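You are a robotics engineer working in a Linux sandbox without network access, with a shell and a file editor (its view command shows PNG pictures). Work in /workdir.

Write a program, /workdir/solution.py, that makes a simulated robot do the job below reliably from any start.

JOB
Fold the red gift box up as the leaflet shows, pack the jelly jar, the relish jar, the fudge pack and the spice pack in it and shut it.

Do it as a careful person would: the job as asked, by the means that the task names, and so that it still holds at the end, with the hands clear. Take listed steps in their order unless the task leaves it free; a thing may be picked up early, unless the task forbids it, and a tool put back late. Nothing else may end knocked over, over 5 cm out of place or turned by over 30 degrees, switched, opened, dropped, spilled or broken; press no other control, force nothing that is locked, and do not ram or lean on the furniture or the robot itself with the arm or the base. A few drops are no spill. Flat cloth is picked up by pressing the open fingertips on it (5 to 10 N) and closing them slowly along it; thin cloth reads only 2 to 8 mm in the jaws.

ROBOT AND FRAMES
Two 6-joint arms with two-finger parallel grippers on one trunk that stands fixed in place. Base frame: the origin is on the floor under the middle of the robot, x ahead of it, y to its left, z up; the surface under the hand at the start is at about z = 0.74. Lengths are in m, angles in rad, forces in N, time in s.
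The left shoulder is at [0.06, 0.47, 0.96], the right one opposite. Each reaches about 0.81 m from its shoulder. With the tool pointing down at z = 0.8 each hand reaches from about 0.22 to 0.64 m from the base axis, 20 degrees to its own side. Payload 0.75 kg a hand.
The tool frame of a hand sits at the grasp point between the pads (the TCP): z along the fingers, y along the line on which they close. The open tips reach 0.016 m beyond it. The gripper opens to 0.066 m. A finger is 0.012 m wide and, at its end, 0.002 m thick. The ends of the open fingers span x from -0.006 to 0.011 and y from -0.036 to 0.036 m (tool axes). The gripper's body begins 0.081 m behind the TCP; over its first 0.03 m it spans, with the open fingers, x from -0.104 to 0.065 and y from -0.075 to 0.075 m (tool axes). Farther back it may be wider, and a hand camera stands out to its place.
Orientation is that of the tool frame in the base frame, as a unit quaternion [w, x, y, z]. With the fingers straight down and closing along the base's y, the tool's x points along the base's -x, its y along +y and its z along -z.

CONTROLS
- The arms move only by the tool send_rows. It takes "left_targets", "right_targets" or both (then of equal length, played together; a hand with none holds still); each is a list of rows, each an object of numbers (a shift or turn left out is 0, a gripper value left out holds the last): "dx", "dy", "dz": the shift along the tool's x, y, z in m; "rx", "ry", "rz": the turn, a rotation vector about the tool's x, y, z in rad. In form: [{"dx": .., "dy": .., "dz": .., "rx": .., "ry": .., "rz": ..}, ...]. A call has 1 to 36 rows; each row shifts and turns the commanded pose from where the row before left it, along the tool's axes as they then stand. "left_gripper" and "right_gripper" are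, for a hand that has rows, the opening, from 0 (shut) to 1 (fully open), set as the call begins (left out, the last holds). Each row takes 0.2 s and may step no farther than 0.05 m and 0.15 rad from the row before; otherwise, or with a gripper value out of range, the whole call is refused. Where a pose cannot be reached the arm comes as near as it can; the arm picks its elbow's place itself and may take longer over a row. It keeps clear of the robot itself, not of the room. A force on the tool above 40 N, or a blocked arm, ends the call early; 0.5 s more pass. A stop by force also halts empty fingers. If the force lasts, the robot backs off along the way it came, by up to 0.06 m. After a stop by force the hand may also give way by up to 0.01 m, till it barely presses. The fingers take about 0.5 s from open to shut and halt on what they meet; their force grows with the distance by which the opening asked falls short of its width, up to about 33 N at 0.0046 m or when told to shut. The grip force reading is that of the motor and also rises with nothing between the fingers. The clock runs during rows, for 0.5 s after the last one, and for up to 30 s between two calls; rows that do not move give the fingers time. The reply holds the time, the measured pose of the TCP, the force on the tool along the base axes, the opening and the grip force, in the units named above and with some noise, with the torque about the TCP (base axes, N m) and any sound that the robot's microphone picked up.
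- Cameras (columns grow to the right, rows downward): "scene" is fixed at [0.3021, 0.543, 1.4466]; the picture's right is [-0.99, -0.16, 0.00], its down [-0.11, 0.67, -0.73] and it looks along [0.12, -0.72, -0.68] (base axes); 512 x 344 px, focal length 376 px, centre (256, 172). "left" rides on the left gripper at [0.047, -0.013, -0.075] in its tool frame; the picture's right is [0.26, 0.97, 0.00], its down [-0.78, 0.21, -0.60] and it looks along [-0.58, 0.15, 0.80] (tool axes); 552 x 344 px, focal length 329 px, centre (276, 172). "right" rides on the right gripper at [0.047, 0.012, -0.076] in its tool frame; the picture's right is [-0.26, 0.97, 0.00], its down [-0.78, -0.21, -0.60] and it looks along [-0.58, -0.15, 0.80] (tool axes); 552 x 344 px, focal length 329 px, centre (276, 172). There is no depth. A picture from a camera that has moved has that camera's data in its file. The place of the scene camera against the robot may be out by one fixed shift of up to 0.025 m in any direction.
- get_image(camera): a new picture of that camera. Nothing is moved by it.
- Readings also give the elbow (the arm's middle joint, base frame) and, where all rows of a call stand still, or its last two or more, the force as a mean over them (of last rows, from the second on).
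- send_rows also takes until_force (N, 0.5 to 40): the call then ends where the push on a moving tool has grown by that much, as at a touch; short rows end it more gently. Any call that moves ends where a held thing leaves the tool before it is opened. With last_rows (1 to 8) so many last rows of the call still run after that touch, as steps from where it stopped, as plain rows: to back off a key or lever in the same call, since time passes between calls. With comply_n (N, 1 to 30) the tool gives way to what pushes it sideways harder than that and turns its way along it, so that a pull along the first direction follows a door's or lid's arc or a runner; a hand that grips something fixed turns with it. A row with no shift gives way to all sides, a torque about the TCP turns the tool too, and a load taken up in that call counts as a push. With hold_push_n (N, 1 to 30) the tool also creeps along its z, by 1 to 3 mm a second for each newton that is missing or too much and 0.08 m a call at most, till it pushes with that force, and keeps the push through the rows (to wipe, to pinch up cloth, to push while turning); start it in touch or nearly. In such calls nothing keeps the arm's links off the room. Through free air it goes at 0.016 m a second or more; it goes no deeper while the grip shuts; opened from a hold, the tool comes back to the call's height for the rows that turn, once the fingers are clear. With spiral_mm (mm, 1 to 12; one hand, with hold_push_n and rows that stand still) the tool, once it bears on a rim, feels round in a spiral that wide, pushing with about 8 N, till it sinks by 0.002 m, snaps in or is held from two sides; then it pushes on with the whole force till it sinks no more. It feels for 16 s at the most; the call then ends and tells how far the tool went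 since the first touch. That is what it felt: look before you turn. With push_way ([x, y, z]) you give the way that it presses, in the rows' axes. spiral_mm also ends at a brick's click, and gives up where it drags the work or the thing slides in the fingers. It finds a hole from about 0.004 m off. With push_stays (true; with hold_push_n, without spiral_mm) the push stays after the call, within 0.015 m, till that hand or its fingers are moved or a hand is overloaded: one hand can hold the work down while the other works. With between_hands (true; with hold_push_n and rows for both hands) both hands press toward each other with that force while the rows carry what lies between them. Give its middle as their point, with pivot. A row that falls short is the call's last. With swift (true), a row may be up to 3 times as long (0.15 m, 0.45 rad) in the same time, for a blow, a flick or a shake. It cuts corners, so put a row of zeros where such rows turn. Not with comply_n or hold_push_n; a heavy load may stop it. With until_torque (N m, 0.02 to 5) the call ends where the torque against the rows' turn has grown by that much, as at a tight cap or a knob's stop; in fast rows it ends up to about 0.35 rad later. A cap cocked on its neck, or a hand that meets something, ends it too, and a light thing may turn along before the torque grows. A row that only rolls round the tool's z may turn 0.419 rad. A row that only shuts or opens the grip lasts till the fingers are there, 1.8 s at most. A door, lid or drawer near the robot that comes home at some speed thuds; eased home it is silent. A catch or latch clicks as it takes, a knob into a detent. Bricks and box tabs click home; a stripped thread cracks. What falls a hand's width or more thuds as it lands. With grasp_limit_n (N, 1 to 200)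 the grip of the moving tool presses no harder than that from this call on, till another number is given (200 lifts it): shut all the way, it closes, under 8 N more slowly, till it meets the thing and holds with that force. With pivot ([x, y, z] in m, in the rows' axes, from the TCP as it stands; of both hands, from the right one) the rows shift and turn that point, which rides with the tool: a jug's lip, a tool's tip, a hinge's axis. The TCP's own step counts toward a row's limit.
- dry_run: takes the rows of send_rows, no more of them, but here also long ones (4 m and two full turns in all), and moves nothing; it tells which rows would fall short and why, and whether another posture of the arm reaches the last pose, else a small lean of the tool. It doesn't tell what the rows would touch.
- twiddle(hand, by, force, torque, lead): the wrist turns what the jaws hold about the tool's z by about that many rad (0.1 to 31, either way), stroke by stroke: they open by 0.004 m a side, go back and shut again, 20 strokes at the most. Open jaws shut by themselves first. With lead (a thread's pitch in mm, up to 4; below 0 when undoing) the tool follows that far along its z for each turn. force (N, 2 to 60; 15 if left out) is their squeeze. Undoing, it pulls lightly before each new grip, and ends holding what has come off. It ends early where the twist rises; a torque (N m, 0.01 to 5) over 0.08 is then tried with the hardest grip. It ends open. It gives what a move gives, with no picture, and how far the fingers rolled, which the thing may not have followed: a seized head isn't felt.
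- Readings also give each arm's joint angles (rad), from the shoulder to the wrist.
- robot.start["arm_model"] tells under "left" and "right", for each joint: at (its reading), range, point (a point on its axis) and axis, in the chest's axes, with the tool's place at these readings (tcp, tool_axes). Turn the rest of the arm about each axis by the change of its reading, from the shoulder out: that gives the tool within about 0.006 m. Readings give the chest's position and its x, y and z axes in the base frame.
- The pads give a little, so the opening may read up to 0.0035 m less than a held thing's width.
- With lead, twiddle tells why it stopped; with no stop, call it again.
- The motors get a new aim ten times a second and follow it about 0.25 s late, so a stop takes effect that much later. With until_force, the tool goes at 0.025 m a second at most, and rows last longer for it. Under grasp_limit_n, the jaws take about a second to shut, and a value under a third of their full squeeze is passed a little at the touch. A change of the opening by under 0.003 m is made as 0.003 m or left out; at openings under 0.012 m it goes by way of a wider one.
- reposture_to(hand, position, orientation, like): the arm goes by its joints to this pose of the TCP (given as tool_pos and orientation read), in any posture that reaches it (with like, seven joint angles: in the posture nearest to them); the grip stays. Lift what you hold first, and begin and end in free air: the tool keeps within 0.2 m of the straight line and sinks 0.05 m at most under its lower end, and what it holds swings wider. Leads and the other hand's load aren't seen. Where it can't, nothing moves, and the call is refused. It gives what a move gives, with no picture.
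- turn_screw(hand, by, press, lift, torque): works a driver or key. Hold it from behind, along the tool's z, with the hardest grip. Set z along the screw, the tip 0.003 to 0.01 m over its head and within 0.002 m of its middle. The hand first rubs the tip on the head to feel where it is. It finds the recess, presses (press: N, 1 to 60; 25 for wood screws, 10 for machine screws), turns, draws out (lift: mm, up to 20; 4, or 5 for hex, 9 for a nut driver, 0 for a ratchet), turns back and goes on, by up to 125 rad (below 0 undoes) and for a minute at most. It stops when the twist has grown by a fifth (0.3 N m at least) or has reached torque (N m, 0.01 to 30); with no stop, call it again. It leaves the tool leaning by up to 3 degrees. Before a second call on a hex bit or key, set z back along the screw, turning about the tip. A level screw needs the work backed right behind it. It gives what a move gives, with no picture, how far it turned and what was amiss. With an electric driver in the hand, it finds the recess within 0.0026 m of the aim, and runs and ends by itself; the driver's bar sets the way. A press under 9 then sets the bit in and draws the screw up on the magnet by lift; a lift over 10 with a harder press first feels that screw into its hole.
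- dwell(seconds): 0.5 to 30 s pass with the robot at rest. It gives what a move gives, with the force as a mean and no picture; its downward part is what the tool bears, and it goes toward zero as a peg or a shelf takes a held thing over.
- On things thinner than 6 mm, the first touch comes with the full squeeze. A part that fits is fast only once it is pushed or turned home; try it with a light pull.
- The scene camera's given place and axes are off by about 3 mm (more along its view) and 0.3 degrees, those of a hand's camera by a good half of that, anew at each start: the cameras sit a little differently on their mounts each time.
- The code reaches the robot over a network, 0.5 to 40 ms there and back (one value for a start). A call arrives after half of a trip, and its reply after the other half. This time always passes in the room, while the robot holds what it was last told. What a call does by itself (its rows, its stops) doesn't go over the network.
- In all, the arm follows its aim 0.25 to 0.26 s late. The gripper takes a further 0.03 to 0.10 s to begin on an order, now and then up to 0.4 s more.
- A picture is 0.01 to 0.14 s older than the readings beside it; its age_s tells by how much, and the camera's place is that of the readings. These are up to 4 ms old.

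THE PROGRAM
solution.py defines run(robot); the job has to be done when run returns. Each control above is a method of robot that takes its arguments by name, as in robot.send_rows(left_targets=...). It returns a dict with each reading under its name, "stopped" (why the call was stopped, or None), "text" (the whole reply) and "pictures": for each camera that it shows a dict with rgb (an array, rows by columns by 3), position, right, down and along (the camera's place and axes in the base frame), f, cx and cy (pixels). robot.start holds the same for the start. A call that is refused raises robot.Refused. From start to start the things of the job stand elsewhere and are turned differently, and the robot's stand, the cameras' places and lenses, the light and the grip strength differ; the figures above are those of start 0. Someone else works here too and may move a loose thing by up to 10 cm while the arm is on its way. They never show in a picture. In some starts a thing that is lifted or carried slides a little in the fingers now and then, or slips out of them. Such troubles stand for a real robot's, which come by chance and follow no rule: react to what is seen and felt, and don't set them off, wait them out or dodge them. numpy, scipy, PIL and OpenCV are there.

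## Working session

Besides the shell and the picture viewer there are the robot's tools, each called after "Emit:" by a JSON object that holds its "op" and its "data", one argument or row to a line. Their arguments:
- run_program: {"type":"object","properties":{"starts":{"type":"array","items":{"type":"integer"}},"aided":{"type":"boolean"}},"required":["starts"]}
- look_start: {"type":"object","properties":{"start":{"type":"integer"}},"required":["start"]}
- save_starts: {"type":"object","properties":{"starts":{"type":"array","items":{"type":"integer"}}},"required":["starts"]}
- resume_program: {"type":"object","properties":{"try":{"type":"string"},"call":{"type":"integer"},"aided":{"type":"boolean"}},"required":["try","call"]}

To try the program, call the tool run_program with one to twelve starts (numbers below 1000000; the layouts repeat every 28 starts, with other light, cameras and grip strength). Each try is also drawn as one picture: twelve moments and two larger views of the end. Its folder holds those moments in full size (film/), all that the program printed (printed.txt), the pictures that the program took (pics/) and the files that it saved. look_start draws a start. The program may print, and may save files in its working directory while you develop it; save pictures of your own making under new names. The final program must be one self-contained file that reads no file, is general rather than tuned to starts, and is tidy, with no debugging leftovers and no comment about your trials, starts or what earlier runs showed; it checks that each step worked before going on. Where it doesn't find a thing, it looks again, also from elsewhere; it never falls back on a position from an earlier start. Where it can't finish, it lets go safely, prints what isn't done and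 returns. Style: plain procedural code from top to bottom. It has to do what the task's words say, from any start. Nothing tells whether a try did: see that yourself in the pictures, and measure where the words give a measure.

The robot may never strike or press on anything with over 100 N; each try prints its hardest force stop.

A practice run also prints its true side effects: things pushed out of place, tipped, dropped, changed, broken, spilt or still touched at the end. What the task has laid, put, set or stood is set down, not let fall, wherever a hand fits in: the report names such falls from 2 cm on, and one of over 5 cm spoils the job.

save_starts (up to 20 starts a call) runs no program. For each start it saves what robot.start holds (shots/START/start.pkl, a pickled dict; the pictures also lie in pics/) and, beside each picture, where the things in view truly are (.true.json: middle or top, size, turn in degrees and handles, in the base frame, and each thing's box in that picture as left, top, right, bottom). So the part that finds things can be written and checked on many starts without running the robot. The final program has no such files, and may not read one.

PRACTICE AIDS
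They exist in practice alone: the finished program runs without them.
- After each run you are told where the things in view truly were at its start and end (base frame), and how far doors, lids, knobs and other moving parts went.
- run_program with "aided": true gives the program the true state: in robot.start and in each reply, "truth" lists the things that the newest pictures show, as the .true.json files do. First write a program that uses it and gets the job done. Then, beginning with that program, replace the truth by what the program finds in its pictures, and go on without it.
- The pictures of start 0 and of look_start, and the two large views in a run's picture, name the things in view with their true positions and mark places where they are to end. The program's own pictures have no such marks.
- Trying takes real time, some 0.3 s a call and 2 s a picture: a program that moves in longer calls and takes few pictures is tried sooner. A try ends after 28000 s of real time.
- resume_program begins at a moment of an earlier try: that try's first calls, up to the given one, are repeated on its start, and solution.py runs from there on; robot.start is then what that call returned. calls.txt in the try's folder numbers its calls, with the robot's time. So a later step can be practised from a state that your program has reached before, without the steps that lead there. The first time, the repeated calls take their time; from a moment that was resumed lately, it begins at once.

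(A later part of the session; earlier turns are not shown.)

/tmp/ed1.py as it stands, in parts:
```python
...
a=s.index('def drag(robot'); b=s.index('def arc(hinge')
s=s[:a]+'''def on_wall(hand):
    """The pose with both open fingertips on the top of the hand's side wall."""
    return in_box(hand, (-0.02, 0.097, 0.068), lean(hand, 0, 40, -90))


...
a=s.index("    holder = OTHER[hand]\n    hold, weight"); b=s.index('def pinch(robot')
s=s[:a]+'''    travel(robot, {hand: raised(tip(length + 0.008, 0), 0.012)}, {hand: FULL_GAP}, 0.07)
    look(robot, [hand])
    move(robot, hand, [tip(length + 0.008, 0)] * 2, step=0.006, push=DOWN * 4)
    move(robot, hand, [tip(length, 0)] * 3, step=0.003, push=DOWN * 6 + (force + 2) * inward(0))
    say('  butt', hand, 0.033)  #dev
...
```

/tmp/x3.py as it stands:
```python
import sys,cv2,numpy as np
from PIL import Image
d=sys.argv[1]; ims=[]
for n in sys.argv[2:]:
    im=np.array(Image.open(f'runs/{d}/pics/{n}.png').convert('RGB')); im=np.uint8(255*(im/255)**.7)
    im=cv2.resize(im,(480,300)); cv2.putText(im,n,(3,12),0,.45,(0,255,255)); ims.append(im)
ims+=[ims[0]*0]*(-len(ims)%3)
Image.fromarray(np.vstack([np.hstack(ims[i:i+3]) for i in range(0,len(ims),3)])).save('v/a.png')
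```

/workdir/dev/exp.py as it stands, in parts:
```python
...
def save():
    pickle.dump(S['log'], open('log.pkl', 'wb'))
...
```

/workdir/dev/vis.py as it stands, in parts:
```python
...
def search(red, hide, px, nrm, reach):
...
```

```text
truly, parts that move: red gift box right back ear turns from 90 (shut) to 0 (open) degrees: 0 at the start, -6.8 to 149.3 on the way, 89.6 at the end; red gift box right wall top turns from 90 (shut) to 0 (open) degrees: 0 at the start, -0.2 to 99.3 on the way, 89.6 at the end; red gift box right lid wing turns from 90 (shut) to 0 (open) degrees: 0 at the start, 0 to 139.2 on the way, 88.3 at the end; red gift box right inner wall turns from 90 (shut) to 0 (open) degrees: 0 at the start, 0 to 111.5 on the way, 89.8 at the end; red gift box right outer wall turns from 90 (shut) to 0 (open) degrees: 0 at the start, -2.3 to 90.4 on the way, 89.6 at the end; red gift box back wall turns from 90 (shut) to 0 (open) degrees: -0 at the start, -0 to 139.2 on the way, 91 at the end; red gift box lid turns from 90 (shut) to 0 (open) degrees: -0 at the start, -3.5 to 87.2 on the way, 56.5 at the end; red gift box right front ear turns from 90 (shut) to 0 (open) degrees: -0 at the start, -30.2 to 149.5 on the way, 89.6 at the end
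Stopped: the lid does not stay shut. Not done: shut the lid.

start 113: the program ran to its end; ended at 888 s after 462 calls; force stops 0; side effects: none; picture: runs/078_start113/film.png
truly, at the start (base frame, m): red gift box middle [0.314, 0.014, 0.741], turned -66.0 degrees; jelly jar middle [0.642, 0.187, 0.76], turned 97.0 degrees; red gift box inside top [0.317, 0.016, 0.743], turned -66.0 degrees; relish jar middle [0.422, -0.269, 0.76], turned -130.0 degrees; fudge pack middle [0.393, 0.317, 0.75], turned -166.0 degrees; spice pack middle [0.576, -0.092, 0.75], turned -80.0 degrees; red gift box left back ear middle [0.35, 0.166, 0.741], turned to 0.0 degrees (shut 90.0, open 0.0); red gift box left lid wing middle [0.444, 0.194, 0.741], turned to 0.0 degrees (shut 90.0, open 0.0); red gift box right outer wall middle [0.367, -0.106, 0.741], turned to 0.0 degrees (shut 90.0, open 0.0); red gift box right wall top middle [0.382, -0.138, 0.741], turned to 0.0 degrees (shut 90.0, open 0.0); red gift box right front ear middle [0.277, -0.138, 0.741], turned to -0.0 degrees (shut 90.0, open 0.0); red gift box left outer wall middle [0.261, 0.134, 0.741], turned to 0.0 degrees (shut 90.0, open 0.0); red gift box left wall top middle [0.246, 0.166, 0.741], turned to 0.0 degrees (shut 90.0, open 0.0); red gift box right inner wall middle [0.396, -0.171, 0.741], turned to 0.0 degrees (shut 90.0, open 0.0); red gift box left inner wall middle [0.232, 0.199, 0.741], turned to 0.0 degrees (shut 90.0, open 0.0); red gift box back wall middle [0.402, 0.053, 0.741], turned to -0.0 degrees (shut 90.0, open 0.0)
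truly, at the end (base frame, m): red gift box left wall top middle [0.408, 0.1, 0.807], turned to 87.8 degrees (shut 90.0, open 0.0); red gift box right wall top middle [0.404, -0.09, 0.807], turned to 88.4 degrees (shut 90.0, open 0.0); red gift box left outer wall middle [0.408, 0.103, 0.774], turned to 89.6 degrees (shut 90.0, open 0.0); red gift box right outer wall middle [0.404, -0.094, 0.774], turned to 89.6 degrees (shut 90.0, open 0.0); red gift box left lid wing middle [0.408, 0.092, 0.78], turned to 89.1 degrees (shut 90.0, open 0.0); red gift box right lid wing middle [0.404, -0.081, 0.78], turned to 91.4 degrees (shut 90.0, open 0.0); red gift box front wall middle [0.341, 0.006, 0.774], turned to 89.2 degrees (shut 90.0, open 0.0); red gift box lid middle [0.406, 0.005, 0.804], turned to 90.9 degrees (shut 90.0, open 0.0); red gift box back wall middle [0.469, 0.004, 0.774], turned to 91.1 degrees (shut 90.0, open 0.0)
truly, parts that move: red gift box left back ear turns from 90 (shut) to 0 (open) degrees: 0 at the start, -26.6 to 144.1 on the way, 89.6 at the end; red gift box left lid wing turns from 90 (shut) to 0 (open) degrees: 0 at the start, 0 to 146 on the way, 89.1 at the end; red gift box right outer wall turns from 90 (shut) to 0 (open) degrees: 0 at the start, -2.4 to 90.4 on the way, 89.6 at the end; red gift box right wall top turns from 90 (shut) to 0 (open) degrees: 0 at the start, -0.1 to 98.9 on the way, 88.4 at the end; red gift box right front ear turns from 90 (shut) to 0 (open) degrees: -0 at the start, -29.8 to 151.5 on the way, 89.6 at the end; red gift box left outer wall turns from 90 (shut) to 0 (open) degrees: 0 at the start, -3.8 to 90.4 on the way, 89.6 at the end; red gift box left wall top turns from 90 (shut) to 0 (open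) degrees: 0 at the start, -7.2 to 99.2 on the way, 87.8 at the end; red gift box right inner wall turns from 90 (shut) to 0 (open) degrees: 0 at the start, 0 to 109.9 on the way, 90.9 at the end
The box is folded, packed and shut.

start 114: the program ran to its end; ended at 899 s after 475 calls; force stops 0; side effects: none; picture: runs/078_start114/film.png
truly, at the start (base frame, m): red gift box middle [0.343, -0.144, 0.741], turned -112.0 degrees; jelly jar middle [0.469, 0.103, 0.76], turned 49.0 degrees; red gift box inside top [0.347, -0.145, 0.743], turned -112.0 degrees; relish jar middle [0.433, -0.344, 0.76], turned -154.0 degrees; fudge pack middle [0.409, 0.249, 0.75], turned -97.0 degrees; spice pack middle [0.668, -0.338, 0.75], turned 107.0 degrees; red gift box right back ear middle [0.386, -0.294, 0.741], turned to 0.0 degrees (shut 90.0, open 0.0); red gift box back wall middle [0.433, -0.18, 0.741], turned to -0.0 degrees (shut 90.0, open 0.0); red gift box right outer wall middle [0.294, -0.265, 0.741], turned to 0.0 degrees (shut 90.0, open 0.0); red gift box right wall top middle [0.281, -0.299, 0.741], turned to 0.0 degrees (shut 90.0, open 0.0); red gift box right lid wing middle [0.48, -0.319, 0.741], turned to 0.0 degrees (shut 90.0, open 0.0); red gift box right inner wall middle [0.268, -0.331, 0.741], turned to 0.0 degrees (shut 90.0, open 0.0); red gift box lid middle [0.521, -0.215, 0.741], turned to -0.0 degrees (shut 90.0, open 0.0); red gift box right front ear middle [0.209, -0.223, 0.741], turned to -0.0 degrees (shut 90.0, open 0.0); red gift box front wall middle [0.254, -0.108, 0.741], turned to 0.0 degrees (shut 90.0, open 0.0); red gift box left front ear middle [0.301, 0.006, 0.741], turned to -0.0 degrees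 (shut 90.0, open 0.0)
truly, at the end (base frame, m): red gift box left wall top middle [0.427, 0.105, 0.807], turned to 86.4 degrees (shut 90.0, open 0.0); red gift box right wall top middle [0.418, -0.085, 0.807], turned to 89.5 degrees (shut 90.0, open 0.0); red gift box left outer wall middle [0.427, 0.108, 0.774], turned to 89.6 degrees (shut 90.0, open 0.0); red gift box right outer wall middle [0.418, -0.089, 0.774], turned to 89.6 degrees (shut 90.0, open 0.0); red gift box left inner wall middle [0.427, 0.101, 0.775], turned to 92.9 degrees (shut 90.0, open 0.0); red gift box left lid wing middle [0.427, 0.096, 0.78], turned to 91.5 degrees (shut 90.0, open 0.0); red gift box right inner wall middle [0.419, -0.081, 0.775], turned to 89.9 degrees (shut 90.0, open 0.0); red gift box right lid wing middle [0.419, -0.075, 0.78], turned to 93.7 degrees (shut 90.0, open 0.0); red gift box front wall middle [0.358, 0.013, 0.774], turned to 89.2 degrees (shut 90.0, open 0.0); red gift box lid middle [0.423, 0.01, 0.804], turned to 90.9 degrees (shut 90.0, open 0.0); red gift box back wall middle [0.486, 0.007, 0.774], turned to 91.1 degrees (shut 90.0, open 0.0)
truly, parts that move: red gift box right back ear turns from 90 (shut) to 0 (open) degrees: 0 at the start, -8.5 to 151.2 on the way, 89.6 at the end; red gift box back wall turns from 90 (shut) to 0 (open) degrees: -0 at the start, -0 to 140.1 on the way, 91.1 at the end; red gift box right outer wall turns from 90 (shut) to 0 (open) degrees: 0 at the start, -5.5 to 90.4 on the way, 89.6 at the end; red gift box right wall top turns from 90 (shut) to 0 (open) degrees: 0 at the start, -0.2 to 99 on the way, 89.5 at the end; red gift box right lid wing turns from 90 (shut) to 0 (open) degrees: 0 at the start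, 0 to 157 on the way, 93.7 at the end; red gift box right inner wall turns from 90 (shut) to 0 (open) degrees: 0 at the start, 0 to 109.1 on the way, 89.9 at the end; red gift box lid turns from 90 (shut) to 0 (open) degrees: -0 at the start, -3.4 to 91 on the way, 90.9 at the end; red gift box right front ear turns from 90 (shut) to 0 (open) degrees: -0 at the start, -30.9 to 155.6 on the way, 89.6 at the end
The box is folded, packed and shut.

start 115: the program ran to its end; ended at 889 s after 473 calls; force stops 1, the hardest at 40 N; side effects: none; picture: runs/078_start115/film.png
truly, at the start (base frame, m): red gift box middle [0.305, -0.045, 0.741], turned -96.0 degrees; jelly jar middle [0.422, 0.243, 0.76], turned 3.0 degrees; red gift box inside top [0.309, -0.046, 0.743], turned -96.0 degrees; relish jar middle [0.455, -0.271, 0.76], turned 12.0 degrees; fudge pack middle [0.574, 0.194, 0.75], turned 5.0 degrees; spice pack middle [0.546, -0.253, 0.75], turned -39.0 degrees; red gift box right back ear middle [0.386, -0.179, 0.741], turned to 0.0 degrees (shut 90.0, open 0.0); red gift box right wall top middle [0.287, -0.211, 0.741], turned to 0.0 degrees (shut 90.0, open 0.0); red gift box right outer wall middle [0.291, -0.176, 0.741], turned to 0.0 degrees (shut 90.0, open 0.0); red gift box right inner wall middle [0.283, -0.246, 0.741], turned to 0.0 degrees (shut 90.0, open 0.0); red gift box right lid wing middle [0.484, -0.177, 0.741], turned to 0.0 degrees (shut 90.0, open 0.0); red gift box left outer wall middle [0.319, 0.085, 0.741], turned to 0.0 degrees (shut 90.0, open 0.0); red gift box back wall middle [0.401, -0.056, 0.741], turned to -0.0 degrees (shut 90.0, open 0.0); red gift box left wall top middle [0.323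, 0.121, 0.741], turned to 0.0 degrees (shut 90.0, open 0.0); red gift box right front ear middle [0.197, -0.158, 0.741], turned to -0.0 degrees (shut 90.0, open 0.0); red gift box left inner wall middle [0.327, 0.156, 0.741], turned to 0.0 degrees (shut 90.0, open 0.0)
truly, at the end (base frame, m): red gift box middle [0.428, 0.002, 0.741], turned -89.0 degrees; red gift box left wall top middle [0.426, 0.097, 0.807], turned to 88.8 degrees (shut 90.0, open 0.0); red gift box right wall top middle [0.429, -0.093, 0.807], turned to 87.3 degrees (shut 90.0, open 0.0); red gift box right outer wall middle [0.429, -0.096, 0.774], turned to 89.6 degrees (shut 90.0, open 0.0); red gift box left outer wall middle [0.426, 0.101, 0.774], turned to 89.6 degrees (shut 90.0, open 0.0); red gift box right inner wall middle [0.429, -0.089, 0.775], turned to 92.1 degrees (shut 90.0, open 0.0); red gift box left inner wall middle [0.426, 0.093, 0.775], turned to 90.6 degrees (shut 90.0, open 0.0); red gift box left lid wing middle [0.427, 0.089, 0.78], turned to 89.9 degrees (shut 90.0, open 0.0); red gift box right lid wing middle [0.429, -0.083, 0.78], turned to 94.0 degrees (shut 90.0, open 0.0); red gift box front wall middle [0.363, 0.001, 0.774], turned to 89.2 degrees (shut 90.0, open 0.0); red gift box lid middle [0.428, 0.002, 0.804], turned to 90.9 degrees (shut 90.0, open 0.0); red gift box back wall middle [0.491, 0.003, 0.774], turned to 91.1 degrees (shut 90.0, open 0.0)
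truly, parts that move: red gift box right back ear turns from 90 (shut) to 0 (open) degrees: 0 at the start, -7.7 to 151.1 on the way, 89.6 at the end; red gift box right wall top turns from 90 (shut) to 0 (open) degrees: 0 at the start, -0.4 to 98 on the way, 87.3 at the end; red gift box right outer wall turns from 90 (shut) to 0 (open) degrees: 0 at the start, -4.9 to 90.4 on the way, 89.6 at the end; red gift box right inner wall turns from 90 (shut) to 0 (open) degrees: 0 at the start, 0 to 107.3 on the way, 92.1 at the end; red gift box right lid wing turns from 90 (shut) to 0 (open) degrees: 0 at the start, 0 to 157.4 on the way, 94 at the end; red gift box left outer wall turns from 90 (shut) to 0 (open) degrees: 0 at the start, -3.6 to 90.4 on the way, 89.6 at the end; red gift box back wall turns from 90 (shut) to 0 (open) degrees: -0 at the start, -0 to 139.7 on the way, 91.1 at the end; red gift box left wall top turns from 90 (shut) to 0 (open) degrees: 0 at the start, -6.4 to 98.6 on the way, 88.8 at the end
The box is folded, packed and shut.

start 116: the program ran to its end; ended at 877 s after 463 calls; force stops 0; side effects: none; picture: runs/078_start116/film.png
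truly, at the start (base frame, m): red gift box middle [0.252, -0.02, 0.741], turned -120.0 degrees; jelly jar middle [0.39, 0.263, 0.76], turned 112.0 degrees; red gift box inside top [0.256, -0.022, 0.743], turned -120.0 degrees; relish jar middle [0.524, -0.3, 0.76], turned -80.0 degrees; fudge pack middle [0.552, 0.02, 0.75], turned -60.0 degrees; spice pack middle [0.583, -0.193, 0.75], turned -73.0 degrees; red gift box left wall top middle [0.337, 0.124, 0.741], turned to 0.0 degrees (shut 90.0, open 0.0); red gift box left inner wall middle [0.354, 0.154, 0.741], turned to 0.0 degrees (shut 90.0, open 0.0); red gift box left outer wall middle [0.318, 0.093, 0.741], turned to 0.0 degrees (shut 90.0, open 0.0); red gift box left front ear middle [0.233, 0.135, 0.741], turned to -0.0 degrees (shut 90.0, open 0.0); red gift box left back ear middle [0.397, 0.039, 0.741], turned to 0.0 degrees (shut 90.0, open 0.0); red gift box front wall middle [0.169, 0.028, 0.741], turned to 0.0 degrees (shut 90.0, open 0.0); red gift box back wall middle [0.336, -0.069, 0.741], turned to -0.0 degrees (shut 90.0, open 0.0); red gift box right back ear middle [0.272, -0.175, 0.741], turned to 0.0 degrees (shut 90.0, open 0.0); red gift box left lid wing middle [0.475, -0.021, 0.741], turned to 0.0 degrees (shut 90.0, open 0.0); red gift box right lid wing middle [0.362, -0.213, 0.741], turned to 0.0 degrees (shut 90.0, open 0.0)
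truly, at the end (base frame, m): red gift box right wall top middle [0.424, -0.094, 0.807], turned to 84.3 degrees (shut 90.0, open 0.0); red gift box left wall top middle [0.425, 0.097, 0.807], turned to 87.6 degrees (shut 90.0, open 0.0); red gift box right outer wall middle [0.424, -0.097, 0.774], turned to 89.6 degrees (shut 90.0, open 0.0); red gift box left outer wall middle [0.425, 0.1, 0.774], turned to 89.6 degrees (shut 90.0, open 0.0); red gift box right inner wall middle [0.424, -0.09, 0.775], turned to 95.1 degrees (shut 90.0, open 0.0); red gift box right lid wing middle [0.424, -0.085, 0.78], turned to 91.8 degrees (shut 90.0, open 0.0); red gift box left inner wall middle [0.425, 0.093, 0.775], turned to 91.7 degrees (shut 90.0, open 0.0); red gift box left lid wing middle [0.425, 0.088, 0.78], turned to 91.8 degrees (shut 90.0, open 0.0); red gift box front wall middle [0.36, 0.002, 0.774], turned to 89.2 degrees (shut 90.0, open 0.0); red gift box lid middle [0.424, 0.001, 0.804], turned to 90.9 degrees (shut 90.0, open 0.0); red gift box back wall middle [0.488, 0.001, 0.774], turned to 91.1 degrees (shut 90.0, open 0.0)
truly, parts that move: red gift box left wall top turns from 90 (shut) to 0 (open) degrees: 0 at the start, -9.5 to 99.2 on the way, 87.6 at the end; red gift box left inner wall turns from 90 (shut) to 0 (open) degrees: 0 at the start, -12.3 to 111 on the way, 91.7 at the end; red gift box left outer wall turns from 90 (shut) to 0 (open) degrees: 0 at the start, -2.1 to 90.4 on the way, 89.6 at the end; red gift box left front ear turns from 90 (shut) to 0 (open) degrees: -0 at the start, -21.3 to 153.5 on the way, 89.6 at the end; red gift box left back ear turns from 90 (shut) to 0 (open) degrees: 0 at the start, -26.9 to 152.3 on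 the way, 89.6 at the end; red gift box front wall turns from 90 (shut) to 0 (open) degrees: 0 at the start, 0 to 92.1 on the way, 89.2 at the end; red gift box back wall turns from 90 (shut) to 0 (open) degrees: -0 at the start, -0 to 139.2 on the way, 91.1 at the end; red gift box right back ear turns from 90 (shut) to 0 (open) degrees: 0 at the start, -6.8 to 148.1 on the way, 89.6 at the end
The box is folded, packed and shut.

start 117: the program ran to its end; ended at 936 s after 503 calls; force stops 1, the hardest at 40 N; side effects: none; picture: runs/078_start117/film.png
truly, at the start (base frame, m): red gift box middle [0.246, -0.046, 0.741], turned -88.0 degrees; jelly jar middle [0.417, 0.182, 0.76], turned 75.0 degrees; red gift box inside top [0.25, -0.046, 0.743], turned -88.0 degrees; relish jar middle [0.369, -0.316, 0.76], turned 7.0 degrees; fudge pack middle [0.49, 0.31, 0.75], turned -153.0 degrees; spice pack middle [0.448, -0.261, 0.75], turned -39.0 degrees; red gift box left back ear middle [0.336, 0.081, 0.741], turned to 0.0 degrees (shut 90.0, open 0.0); red gift box right back ear middle [0.347, -0.166, 0.741], turned to 0.0 degrees (shut 90.0, open 0.0); red gift box left lid wing middle [0.434, 0.073, 0.741], turned to 0.0 degrees (shut 90.0, open 0.0); red gift box right lid wing middle [0.443, -0.149, 0.741], turned to 0.0 degrees (shut 90.0, open 0.0); red gift box left wall top middle [0.24, 0.121, 0.741], turned to 0.0 degrees (shut 90.0, open 0.0); red gift box left outer wall middle [0.241, 0.085, 0.741], turned to 0.0 degrees (shut 90.0, open 0.0); red gift box left inner wall middle [0.238, 0.156, 0.741], turned to 0.0 degrees (shut 90.0, open 0.0); red gift box right outer wall middle [0.252, -0.177, 0.741], turned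 to 0.0 degrees (shut 90.0, open 0.0); red gift box right wall top middle [0.253, -0.213, 0.741], turned to 0.0 degrees (shut 90.0, open 0.0); red gift box right inner wall middle [0.255, -0.248, 0.741], turned to 0.0 degrees (shut 90.0, open 0.0)
truly, at the end (base frame, m): red gift box left wall top middle [0.427, 0.091, 0.807], turned to 84.7 degrees (shut 90.0, open 0.0); red gift box right wall top middle [0.426, -0.1, 0.807], turned to 76.8 degrees (shut 90.0, open 0.0); red gift box left outer wall middle [0.427, 0.094, 0.774], turned to 89.6 degrees (shut 90.0, open 0.0); red gift box right outer wall middle [0.426, -0.103, 0.774], turned to 89.7 degrees (shut 90.0, open 0.0); red gift box left inner wall middle [0.427, 0.087, 0.775], turned to 94.6 degrees (shut 90.0, open 0.0); red gift box right inner wall middle [0.426, -0.096, 0.776], turned to 102.4 degrees (shut 90.0, open 0.0); red gift box left lid wing middle [0.427, 0.081, 0.78], turned to 94.4 degrees (shut 90.0, open 0.0); red gift box front wall middle [0.362, -0.004, 0.774], turned to 89.2 degrees (shut 90.0, open 0.0); red gift box lid middle [0.427, -0.005, 0.804], turned to 90.9 degrees (shut 90.0, open 0.0); red gift box back wall middle [0.49, -0.005, 0.774], turned to 91.1 degrees (shut 90.0, open 0.0)
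truly, parts that move: red gift box left back ear turns from 90 (shut) to 0 (open) degrees: 0 at the start, -26.8 to 147.6 on the way, 89.6 at the end; red gift box right back ear turns from 90 (shut) to 0 (open) degrees: 0 at the start, -6.9 to 150 on the way, 89.6 at the end; red gift box left lid wing turns from 90 (shut) to 0 (open) degrees: 0 at the start, -0.5 to 157.7 on the way, 94.4 at the end; red gift box right lid wing turns from 90 (shut) to 0 (open) degrees: 0 at the start, 0 to 154.9 on the way, 92.4 at the end; red gift box left wall top turns from 90 (shut) to 0 (open) degrees: 0 at the start, -8.6 to 99.2 on the way, 84.7 at the end; red gift box left outer wall turns from 90 (shut) to 0 (open) degrees: 0 at the start, -4.7 to 90.4 on the way, 89.6 at the end; red gift box left inner wall turns from 90 (shut) to 0 (open) degrees: 0 at the start, -4 to 111.5 on the way, 94.6 at the end; red gift box right outer wall turns from 90 (shut) to 0 (open) degrees: 0 at the start, -5.1 to 90.4 on the way, 89.7 at the end
The box is folded, packed and shut.

start 118: the program ran to its end; ended at 578 s after 296 calls; force stops 0; side effects: none; picture: runs/078_start118/film.png
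truly, at the start (base frame, m): red gift box middle [0.261, 0.029, 0.741], turned -84.0 degrees; jelly jar middle [0.406, 0.219, 0.76], turned 19.0 degrees; red gift box inside top [0.265, 0.029, 0.743], turned -84.0 degrees; relish jar middle [0.394, -0.228, 0.76], turned -144.0 degrees; fudge pack middle [0.581, 0.223, 0.75], turned -32.0 degrees; spice pack middle [0.478, -0.177, 0.75], turned 113.0 degrees; red gift box right wall top middle [0.278, -0.137, 0.741], turned to 0.0 degrees (shut 90.0, open 0.0); red gift box right inner wall middle [0.281, -0.172, 0.741], turned to 0.0 degrees (shut 90.0, open 0.0); red gift box right outer wall middle [0.274, -0.102, 0.741], turned to 0.0 degrees (shut 90.0, open 0.0); red gift box right back ear middle [0.368, -0.085, 0.741], turned to 0.0 degrees (shut 90.0, open 0.0); red gift box right front ear middle [0.179, -0.103, 0.741], turned to -0.0 degrees (shut 90.0, open 0.0); red gift box right lid wing middle [0.464, -0.063, 0.741], turned to 0.0 degrees (shut 90.0, open 0.0); red gift box left back ear middle [0.344, 0.161, 0.741], turned to 0.0 degrees (shut 90.0, open 0.0); red gift box left outer wall middle [0.249, 0.159, 0.741], turned to 0.0 degrees (shut 90.0, open 0.0); red gift box left wall top middle [0.245, 0.195, 0.741], turned to 0.0 degrees (shut 90.0, open 0.0); red gift box back wall middle [0.358, 0.038, 0.741], turned to -0.0 degrees (shut 90.0, open 0.0)
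truly, at the end (base frame, m): red gift box middle [0.376, -0.004, 0.802], turned -87.0 degrees; jelly jar middle [0.49, 0.343, 0.76], turned 37.0 degrees; relish jar middle [0.67, -0.251, 0.76], turned -140.0 degrees; fudge pack middle [0.581, 0.223, 0.75], turned -32.0 degrees; spice pack middle [0.589, -0.234, 0.75], turned 160.0 degrees; red gift box left inner wall middle [0.369, 0.198, 0.803], turned to 0.9 degrees (shut 90.0, open 0.0); red gift box left wall top middle [0.369, 0.163, 0.803], turned to 1.1 degrees (shut 90.0, open 0.0); red gift box left outer wall middle [0.37, 0.127, 0.803], turned to 0.9 degrees (shut 90.0, open 0.0); red gift box right front ear middle [0.4, -0.1, 0.85], turned to 85.9 degrees (shut 90.0, open 0.0); red gift box right wall top middle [0.433, -0.141, 0.819], turned to 37.2 degrees (shut 90.0, open 0.0); red gift box right outer wall middle [0.405, -0.122, 0.81], turned to 50.7 degrees (shut 90.0, open 0.0); red gift box left front ear middle [0.391, 0.093, 0.85], turned to 87.5 degrees (shut 90.0, open 0.0); red gift box right inner wall middle [0.447, -0.111, 0.824], turned to 68.7 degrees (shut 90.0, open 0.0); red gift box right back ear middle [0.432, -0.098, 0.77], turned to 86.2 degrees (shut 90.0, open 0.0); red gift box left back ear middle [0.423, 0.095, 0.77], turned to 86.8 degrees (shut 90.0, open 0.0); red gift box front wall middle [0.385, -0.004, 0.876], turned to 83.9 degrees (shut 90.0, open 0.0)
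truly, parts that move: red gift box right wall top turns from 90 (shut) to 0 (open) degrees: 0 at the start, -0.3 to 71.6 on the way, 37.2 at the end; red gift box right inner wall turns from 90 (shut) to 0 (open) degrees: 0 at the start, 0 to 116.8 on the way, 68.7 at the end; red gift box right outer wall turns from 90 (shut) to 0 (open) degrees: 0 at the start, -2.1 to 90.4 on the way, 50.7 at the end; red gift box right back ear turns from 90 (shut) to 0 (open) degrees: 0 at the start, -6.7 to 150.3 on the way, 86.2 at the end; red gift box right front ear turns from 90 (shut) to 0 (open) degrees: -0 at the start, -28.5 to 144.3 on the way, 85.9 at the end; red gift box right lid wing turns from 90 (shut) to 0 (open) degrees: 0 at the start, -0.7 to 0.1 on the way, -0.7 at the end; red gift box left back ear turns from 90 (shut) to 0 (open) degrees: 0 at the start, -26.1 to 146.9 on the way, 86.8 at the end; red gift box left outer wall turns from 90 (shut) to 0 (open) degrees: 0 at the start, -2.4 to 1 on the way, 0.9 at the end
Stopped: the tabs of the right wall do not click home. Not done: fold the box; pack the jars and the packs; shut the lid.

start 119: the program ran to its end; ended at 942 s after 510 calls; force stops 0; side effects: none; picture: runs/078_start119/film.png
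truly, at the start (base frame, m): red gift box middle [0.279, 0.069, 0.741], turned -111.0 degrees; jelly jar middle [0.488, 0.238, 0.76], turned -173.0 degrees; red gift box inside top [0.283, 0.067, 0.743], turned -111.0 degrees; relish jar middle [0.524, -0.275, 0.76], turned 70.0 degrees; fudge pack middle [0.499, 0.313, 0.75], turned 53.0 degrees; spice pack middle [0.31, -0.254, 0.75], turned 51.0 degrees; red gift box right back ear middle [0.324, -0.081, 0.741], turned to 0.0 degrees (shut 90.0, open 0.0); red gift box right lid wing middle [0.419, -0.104, 0.741], turned to 0.0 degrees (shut 90.0, open 0.0); red gift box right wall top middle [0.219, -0.087, 0.741], turned to 0.0 degrees (shut 90.0, open 0.0); red gift box right outer wall middle [0.232, -0.054, 0.741], turned to 0.0 degrees (shut 90.0, open 0.0); red gift box right inner wall middle [0.207, -0.12, 0.741], turned to 0.0 degrees (shut 90.0, open 0.0); red gift box front wall middle [0.189, 0.103, 0.741], turned to 0.0 degrees (shut 90.0, open 0.0); red gift box left outer wall middle [0.326, 0.191, 0.741], turned to 0.0 degrees (shut 90.0, open 0.0); red gift box back wall middle [0.369, 0.034, 0.741], turned to -0.0 degrees (shut 90.0, open 0.0); red gift box left front ear middle [0.234, 0.218, 0.741], turned to -0.0 degrees (shut 90.0, open 0.0); red gift box lid middle [0.458, 0.0, 0.741], turned to -0.0 degrees (shut 90.0, open 0.0)
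truly, at the end (base frame, m): red gift box left wall top middle [0.414, 0.099, 0.807], turned to 88.8 degrees (shut 90.0, open 0.0); red gift box right wall top middle [0.42, -0.091, 0.807], turned to 88.1 degrees (shut 90.0, open 0.0); red gift box left outer wall middle [0.413, 0.102, 0.774], turned to 89.6 degrees (shut 90.0, open 0.0); red gift box right outer wall middle [0.42, -0.094, 0.774], turned to 89.6 degrees (shut 90.0, open 0.0); red gift box left inner wall middle [0.414, 0.095, 0.775], turned to 90.5 degrees (shut 90.0, open 0.0); red gift box left lid wing middle [0.414, 0.091, 0.78], turned to 90.7 degrees (shut 90.0, open 0.0); red gift box right inner wall middle [0.42, -0.087, 0.775], turned to 91.2 degrees (shut 90.0, open 0.0); red gift box right lid wing middle [0.419, -0.081, 0.78], turned to 95.1 degrees (shut 90.0, open 0.0); red gift box front wall middle [0.352, 0.002, 0.774], turned to 89.2 degrees (shut 90.0, open 0.0); red gift box lid middle [0.417, 0.004, 0.804], turned to 90.9 degrees (shut 90.0, open 0.0); red gift box back wall middle [0.48, 0.006, 0.774], turned to 91.2 degrees (shut 90.0, open 0.0)
truly, parts that move: red gift box right back ear turns from 90 (shut) to 0 (open) degrees: 0 at the start, -7 to 149 on the way, 89.6 at the end; red gift box right lid wing turns from 90 (shut) to 0 (open) degrees: 0 at the start, 0 to 160.2 on the way, 95.1 at the end; red gift box right wall top turns from 90 (shut) to 0 (open) degrees: 0 at the start, -1.6 to 96 on the way, 88.1 at the end; red gift box right outer wall turns from 90 (shut) to 0 (open) degrees: 0 at the start, -3.9 to 90.5 on the way, 89.6 at the end; red gift box right inner wall turns from 90 (shut) to 0 (open) degrees: 0 at the start, 0 to 110.9 on the way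, 91.2 at the end; red gift box front wall turns from 90 (shut) to 0 (open) degrees: 0 at the start, 0 to 92.1 on the way, 89.2 at the end; red gift box left outer wall turns from 90 (shut) to 0 (open) degrees: 0 at the start, -3.5 to 90.4 on the way, 89.6 at the end; red gift box back wall turns from 90 (shut) to 0 (open) degrees: -0 at the start, -0 to 139.4 on the way, 91.2 at the end
The box is folded, packed and shut.

start 120: the program ran to its end; ended at 929 s after 511 calls; force stops 1, the hardest at 40 N; side effects: none; picture: runs/078_start120/film.png
truly, at the start (base frame, m): red gift box middle [0.313, 0.049, 0.741], turned -93.0 degrees; jelly jar middle [0.411, 0.368, 0.76], turned -17.0 degrees; red gift box inside top [0.317, 0.048, 0.743], turned -93.0 degrees; relish jar middle [0.425, -0.154, 0.76], turned 55.0 degrees; fudge pack middle [0.491, 0.259, 0.75], turned -37.0 degrees; spice pack middle [0.544, -0.162, 0.75], turned 83.0 degrees; red gift box left back ear middle [0.416, 0.166, 0.741], turned to 0.0 degrees (shut 90.0, open 0.0); red gift box left wall top middle [0.323, 0.215, 0.741], turned to 0.0 degrees (shut 90.0, open 0.0); red gift box left outer wall middle [0.321, 0.179, 0.741], turned to 0.0 degrees (shut 90.0, open 0.0); red gift box left inner wall middle [0.325, 0.25, 0.741], turned to 0.0 degrees (shut 90.0, open 0.0); red gift box left lid wing middle [0.512, 0.148, 0.741], turned to 0.0 degrees (shut 90.0, open 0.0); red gift box left front ear middle [0.226, 0.178, 0.741], turned to -0.0 degrees (shut 90.0, open 0.0); red gift box back wall middle [0.41, 0.043, 0.741], turned to -0.0 degrees (shut 90.0, open 0.0); red gift box lid middle [0.504, 0.037, 0.741], turned to -0.0 degrees (shut 90.0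, open 0.0); red gift box right outer wall middle [0.305, -0.082, 0.741], turned to 0.0 degrees (shut 90.0, open 0.0); red gift box front wall middle [0.217, 0.054, 0.741], turned to 0.0 degrees (shut 90.0, open 0.0)
truly, at the end (base frame, m): red gift box right wall top middle [0.426, -0.102, 0.807], turned to 88.6 degrees (shut 90.0, open 0.0); red gift box left wall top middle [0.436, 0.088, 0.807], turned to 87.8 degrees (shut 90.0, open 0.0); red gift box right outer wall middle [0.426, -0.106, 0.774], turned to 89.6 degrees (shut 90.0, open 0.0); red gift box right inner wall middle [0.426, -0.098, 0.775], turned to 90.8 degrees (shut 90.0, open 0.0); red gift box right lid wing middle [0.426, -0.093, 0.78], turned to 91.3 degrees (shut 90.0, open 0.0); red gift box left outer wall middle [0.436, 0.091, 0.774], turned to 89.6 degrees (shut 90.0, open 0.0); red gift box left inner wall middle [0.436, 0.084, 0.775], turned to 91.5 degrees (shut 90.0, open 0.0); red gift box left lid wing middle [0.435, 0.08, 0.78], turned to 90.1 degrees (shut 90.0, open 0.0); red gift box front wall middle [0.366, -0.004, 0.774], turned to 89.2 degrees (shut 90.0, open 0.0); red gift box lid middle [0.431, -0.007, 0.804], turned to 90.9 degrees (shut 90.0, open 0.0); red gift box back wall middle [0.494, -0.01, 0.774], turned to 91.1 degrees (shut 90.0, open 0.0)
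truly, parts that move: red gift box left back ear turns from 90 (shut) to 0 (open) degrees: 0 at the start, -27.5 to 151.5 on the way, 89.6 at the end; red gift box left wall top turns from 90 (shut) to 0 (open) degrees: 0 at the start, -9.6 to 99.5 on the way, 87.8 at the end; red gift box left outer wall turns from 90 (shut) to 0 (open) degrees: 0 at the start, -3.8 to 90.4 on the way, 89.6 at the end; red gift box left inner wall turns from 90 (shut) to 0 (open) degrees: 0 at the start, -8.1 to 112.9 on the way, 91.5 at the end; red gift box left lid wing turns from 90 (shut) to 0 (open) degrees: 0 at the start, 0 to 151 on the way, 90.1 at the end; red gift box left front ear turns from 90 (shut) to 0 (open) degrees: -0 at the start, -26.9 to 151.5 on the way, 89.6 at the end; red gift box back wall turns from 90 (shut) to 0 (open) degrees: -0 at the start, -0 to 139.6 on the way, 91.1 at the end; red gift box lid turns from 90 (shut) to 0 (open) degrees: -0 at the start, -5.2 to 91 on the way, 90.9 at the end
The box is folded, packed and shut.

start 121: the program ran to its end; ended at 883 s after 472 calls; force stops 1, the hardest at 40 N; side effects: none; picture: runs/078_start121/film.png
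truly, at the start (base frame, m): red gift box middle [0.284, -0.11, 0.741], turned -80.0 degrees; jelly jar middle [0.449, 0.123, 0.76], turned -37.0 degrees; red gift box inside top [0.288, -0.109, 0.743], turned -80.0 degrees; relish jar middle [0.448, -0.349, 0.76], turned 70.0 degrees; fudge pack middle [0.6, 0.103, 0.75], turned 131.0 degrees; spice pack middle [0.56, -0.355, 0.75], turned 168.0 degrees; red gift box right inner wall middle [0.319, -0.309, 0.741], turned to 0.0 degrees (shut 90.0, open 0.0); red gift box left back ear middle [0.357, 0.028, 0.741], turned to 0.0 degrees (shut 90.0, open 0.0); red gift box right wall top middle [0.313, -0.274, 0.741], turned to 0.0 degrees (shut 90.0, open 0.0); red gift box right back ear middle [0.399, -0.215, 0.741], turned to 0.0 degrees (shut 90.0, open 0.0); red gift box left wall top middle [0.255, 0.055, 0.741], turned to 0.0 degrees (shut 90.0, open 0.0); red gift box left outer wall middle [0.261, 0.019, 0.741], turned to 0.0 degrees (shut 90.0, open 0.0); red gift box right outer wall middle [0.306, -0.239, 0.741], turned to 0.0 degrees (shut 90.0, open 0.0); red gift box left inner wall middle [0.249, 0.089, 0.741], turned to 0.0 degrees (shut 90.0, open 0.0); red gift box left lid wing middle [0.455, 0.033, 0.741], turned to 0.0 degrees (shut 90.0, open 0.0); red gift box right lid wing middle [0.493, -0.186, 0.741], turned to 0.0 degrees (shut 90.0, open 0.0)
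truly, at the end (base frame, m): red gift box right wall top middle [0.406, -0.104, 0.807], turned to 88.2 degrees (shut 90.0, open 0.0); red gift box left wall top middle [0.413, 0.086, 0.807], turned to 89.7 degrees (shut 90.0, open 0.0); red gift box right outer wall middle [0.406, -0.107, 0.774], turned to 89.6 degrees (shut 90.0, open 0.0); red gift box right inner wall middle [0.406, -0.1, 0.775], turned to 91.1 degrees (shut 90.0, open 0.0); red gift box right lid wing middle [0.406, -0.095, 0.78], turned to 91.7 degrees (shut 90.0, open 0.0); red gift box left outer wall middle [0.414, 0.09, 0.774], turned to 89.6 degrees (shut 90.0, open 0.0); red gift box left inner wall middle [0.413, 0.083, 0.775], turned to 89.7 degrees (shut 90.0, open 0.0); red gift box left lid wing middle [0.413, 0.076, 0.78], turned to 94.2 degrees (shut 90.0, open 0.0); red gift box lid middle [0.41, -0.009, 0.804], turned to 90.9 degrees (shut 90.0, open 0.0); red gift box back wall middle [0.473, -0.011, 0.774], turned to 91.1 degrees (shut 90.0, open 0.0)
truly, parts that move: red gift box right inner wall turns from 90 (shut) to 0 (open) degrees: 0 at the start, -7.9 to 111.4 on the way, 91.1 at the end; red gift box left back ear turns from 90 (shut) to 0 (open) degrees: 0 at the start, -26.9 to 153.4 on the way, 89.6 at the end; red gift box right wall top turns from 90 (shut) to 0 (open) degrees: 0 at the start, -7.3 to 99.1 on the way, 88.2 at the end; red gift box right back ear turns from 90 (shut) to 0 (open) degrees: 0 at the start, -6.7 to 151.2 on the way, 89.6 at the end; red gift box left wall top turns from 90 (shut) to 0 (open) degrees: 0 at the start, -11.2 to 99.3 on the way, 89.7 at the end; red gift box left outer wall turns from 90 (shut) to 0 (open) degrees: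 0 at the start, -4.4 to 90.4 on the way, 89.6 at the end; red gift box right outer wall turns from 90 (shut) to 0 (open) degrees: 0 at the start, -4.2 to 90.5 on the way, 89.6 at the end; red gift box left inner wall turns from 90 (shut) to 0 (open) degrees: 0 at the start, -10 to 108.5 on the way, 89.7 at the end
The box is folded, packed and shut.
```

```bash
cd /workdir && for s in 111 112; do ls runs/078_start$s/pics | grep png | tail -42 | sed 's/.png//' | tr '\n' ' '; echo; done; ls runs/078_start118/pics | grep png | tail -16 | sed 's/.png//' | tr '\n' ' '; ls runs/078_start118/film runs/078_start112/film | tr '\n' ' '
```

```text
388_scene 391_right 396_right 402_right 406_left 407_right 408_scene 411_left 420_left 424_left 429_left 436_left 440_left 441_right 442_scene 445_right 450_right 456_right 460_left 461_right 462_scene 473_scene 474_right 478_left 479_right 480_scene 491_scene 492_left 504_scene 505_right 525_left 526_right 527_scene 549_left 550_right 551_scene 573_left 574_right 575_scene 600_left 601_right 602_scene 
395_left 396_right 397_scene 400_left 405_left 411_left 416_left 417_right 418_scene 421_right 427_right 433_right 438_left 439_right 440_scene 443_scene 448_left 449_right 450_scene 461_scene 462_right 469_scene 470_right 474_left 475_right 476_scene 487_scene 488_left 497_scene 498_right 518_left 519_right 520_scene 542_left 543_right 544_scene 566_left 567_right 568_scene 590_left 591_right 592_scene 
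218_scene 223_scene 224_right 240_scene 241_right 243_scene 244_right 249_scene 250_right 256_scene 257_right 263_scene 264_left 265_right 270_scene 271_right runs/078_start112/film: 00_0s.png 01_66s.png 02_124s.png 03_212s.png 04_369s.png 05_458s.png 06_574s.png 07_701s.png 08_794s.png 09_865s.png 10_980s.png 11_1093s.png  runs/078_start118/film: 00_0s.png 01_30s.png 02_71s.png 03_108s.png 04_134s.png 05_192s.png 06_224s.png 07_333s.png 08_420s.png 09_449s.png 10_496s.png 11_578s.png 
```

```bash
cd /workdir && python3 /tmp/x3.py 078_start112 497_scene 498_right 520_scene 518_left 519_right 544_scene && cp v/a.png v/b.png && python3 /tmp/x3.py 078_start111 504_scene 505_right 527_scene 525_left 526_right 551_scene && python3 -c "
from PIL import Image; import numpy as np
Image.fromarray(np.vstack([np.array(Image.open('v/b.png')),np.array(Image.open('v/a.png'))])).save('v/a.png')"
```

```text
(no output)
```

View /workdir/v/a.png

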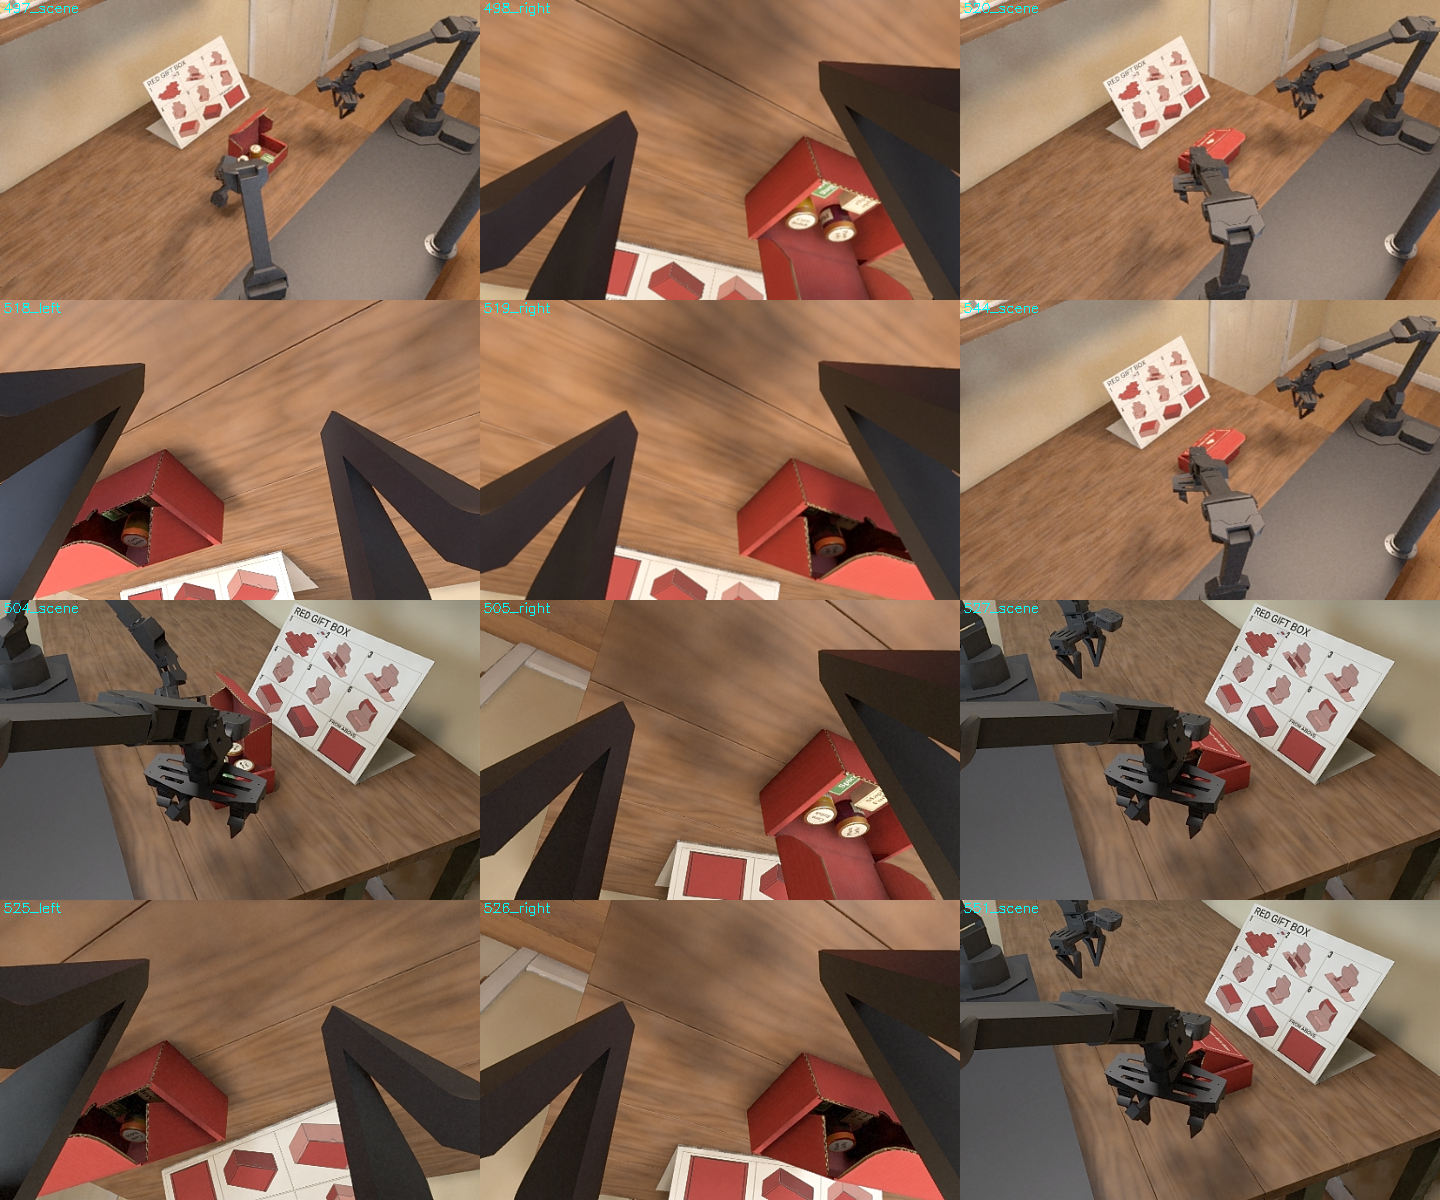

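```bash
cd /workdir && cat runs/078_start112/pics/498_right.json | tr -d ' \n'; echo; for d in runs/07[2346]_*; do [ -f $d/dev.txt ] && grep -q 'at 15 68' $d/dev.txt && python3 - $d <<'E'
import sys,re
L=open(sys.argv[1]+'/dev.txt').read().split('\n'); i=[k for k,l in enumerate(L) if '== creased' in l][0]
s=sys.argv[1][5:8]+sys.argv[1][14:].ljust(4)
for l in L[i:i+14]:
    if ' at ' in l or 'creased' in l or 'pressed' in l:
        g=lambda p:(re.search(p,l) or [0,'0'])[1]
        s+=' %s/%s'%(g(r'lid=(-?\d+\??)'),g(r'tuck=(-?\d+\??)'))
        if 'creased' in l or 'pressed' in l: s+='@'+g(r'\| (\d+ -?\d+)')
print(s, re.findall(r'err \[.*?\] \*tuck\S+',L[i-1]))
E
done
```

```text
{"position":[0.2498,-0.3005,0.9916],"right":[-0.4909,0.8686,0.0676],"down":[0.6499,0.3134,0.6924],"along":[0.5802,0.3838,-0.7183],"f":328.6,"cx":276.0,"cy":172.0,"age_s":0.116}
07213   0/55@419 -2 12/72 29/88 38/104 47/120 54/127 58/125? 65/117 72/109 91/89?@420 -2 ['err [1.4 3.3 0.5] *tuck-2']
07218   0/54@424 1 13/72 31/84 43/100 50/118 58/125? 63/125? 69/125? 74/125? 91/125?@424 1 ['err [ 1.3  0.9 -0.6] *tuck+1']
07223   0/54@429 5 13/72 32/87 39/103 47/121 54/128? 58/127 64/116? 70/110 90/90@429 4 ['err [ 0.1 -1.2  0.4] *tuck-2']
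07225   0/55@424 -3 11/74 28/87 39/103 47/120 54/126 58/125 65/118 71/106 91/89?@424 -3 ['err [-1.4  1.5 -0.1] *tuck-1']
07234   0/55@417 2 11/75 29/86 38/105 45/122 54/128 60/126 66/117 72/107 91/89?@417 2 ['err [-0.6  1.8  0.6] *tuck-0']
07236   0/54@426 3 11/73 27/87 36/104 46/120 53/125 58/124 66/113 71/104 91/89?@426 3 ['err [1.3 2.2 0.8] *tuck-0']
07238   0/55@419 5 13/71 29/84 40/102 48/119 54/122 59/121 67/113 71/102 91/89?@419 5 ['err [-0.6  1.4  0.4] *tuck-2']
07240   0/54@417 0 12/76 22/93 23/110 13/127 13/119 16/118 15/109 15/96 2/94@370 -4 ['err [ 0.5  0.8 -0.5] *tuck-2']
07252   2/54@424 10 11/76 30/90 42/105 44/124 51/128? 57/128? 65/128? 70/108 90/89?@424 10 ['err [0.9 0.7 0.2] *tuck+0']
0727    2/96?@409 8 12/74 29/88 38/105 45/124 54/127 61/125 69/119 73/109 91/89?@408 5 ['err [0.6 3.9 0.7] *tuck-42']
07340   0/54@411 1 12/75 29/88 40/103 48/122 55/125? 60/125? 69/115 74/102 91/89?@411 1 ['err [0.8 1.4 0.3] *tuck-2']
07356   0/54@424 4 12/72 29/86 39/103 46/120 52/125 58/124 65/114 70/108 89/91?@423 3 ['err [ 1.1  2.2 -0.8] *tuck-0']
07357   0/54@421 -3 12/72 28/86 41/101 45/119 52/124 58/122 65/111 70/103 91/89?@421 -3 ['err [-0.   0.9 -0.2] *tuck-1']
07358   2/55@427 1 13/75 29/86 41/102 51/118 58/124? 61/124? 69/112 74/101 91/89?@427 1 ['err [-0.6  0.4 -0.4] *tuck+4']
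07359   0/55@428 3 11/81 31/91 41/104 48/123 55/126 59/124 66/117 72/104 90/89?@428 3 ['err [0.3 3.2 1. ] *tuck+11']
07360   2/54@429 -1 12/76 30/89 38/105 45/124 52/129? 60/129? 67/129? 72/108 91/89?@429 -1 ['err [2.6 2.  0.5] *tuck-2']
07363   0/55@418 4 12/73 30/87 41/104 48/121 54/126 59/125? 67/116 71/105 91/89?@418 4 ['err [0.2 0.3 0.1] *tuck-3']
07461   0/56@427 -4 13/71 29/89 38/106 46/124 52/132 56/130 65/126? 69/119 90/90@426 -5 ['err [ 2.6  3.  -0.6] *tuck-0']
07462   0/55?@416 5 12/55? 30/87 40/103 47/121 54/128 58/127 66/117 72/108 91/89?@416 5 ['err [0.4 1.2 0.9] *tuck-1']
07464   0/55@422 -3 11/73 29/88 40/102 46/117 55/127 61/125 68/114 74/102 91/89?@422 -3 ['err [0.7 1.5 0.2] *tuck-0']
07465   0/56@417 1 11/73 26/86 38/103 47/118 52/128 56/128 64/118 72/106 91/89?@416 1 ['err [-0.5  2.6  0.9] *tuck-2']
07466   0/55@417 -4 13/73 29/86 40/103 49/117 56/123 59/122 67/112? 73/112? 91/112?@417 -4 ['err [0.  2.6 0.6] *tuck-1']
07467   0/56@427 -3 11/74 27/89 36/107 42/124 49/129 56/127 63/119 68/114 88/91?@427 -3 ['err [ 2.3  1.7 -0. ] *tuck-2']
07468   0/54@418 5 12/75 30/86 41/102 47/120 56/128 62/127 68/120 74/108 91/89?@417 5 ['err [-0.2 -0.2 -0.3] *tuck-1']
07469   0/54@415 4 13/72 30/86 40/102 50/117 56/125 59/124? 66/124? 71/103 91/89?@415 3 ['err [-1.1  2.5  0.4] *tuck-2']
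07470   0/55@430 0 12/74 29/88 39/103 48/122 54/128? 58/128? 67/128? 71/128? 91/128?@429 -1 ['err [0.  2.7 0.6] *tuck+3']
07471   0/54@421 3 12/75 29/85 41/102 50/118 56/124 59/124 66/116 70/104 91/89?@421 2 ['err [ 0.  -1.4  0.5] *tuck+2']
076104  0/55@425 3 12/70 30/87 38/105 43/122 50/129 56/127? 64/116 70/107 91/89?@425 2 ['err [3.  0.8 0.5] *tuck-1']
```

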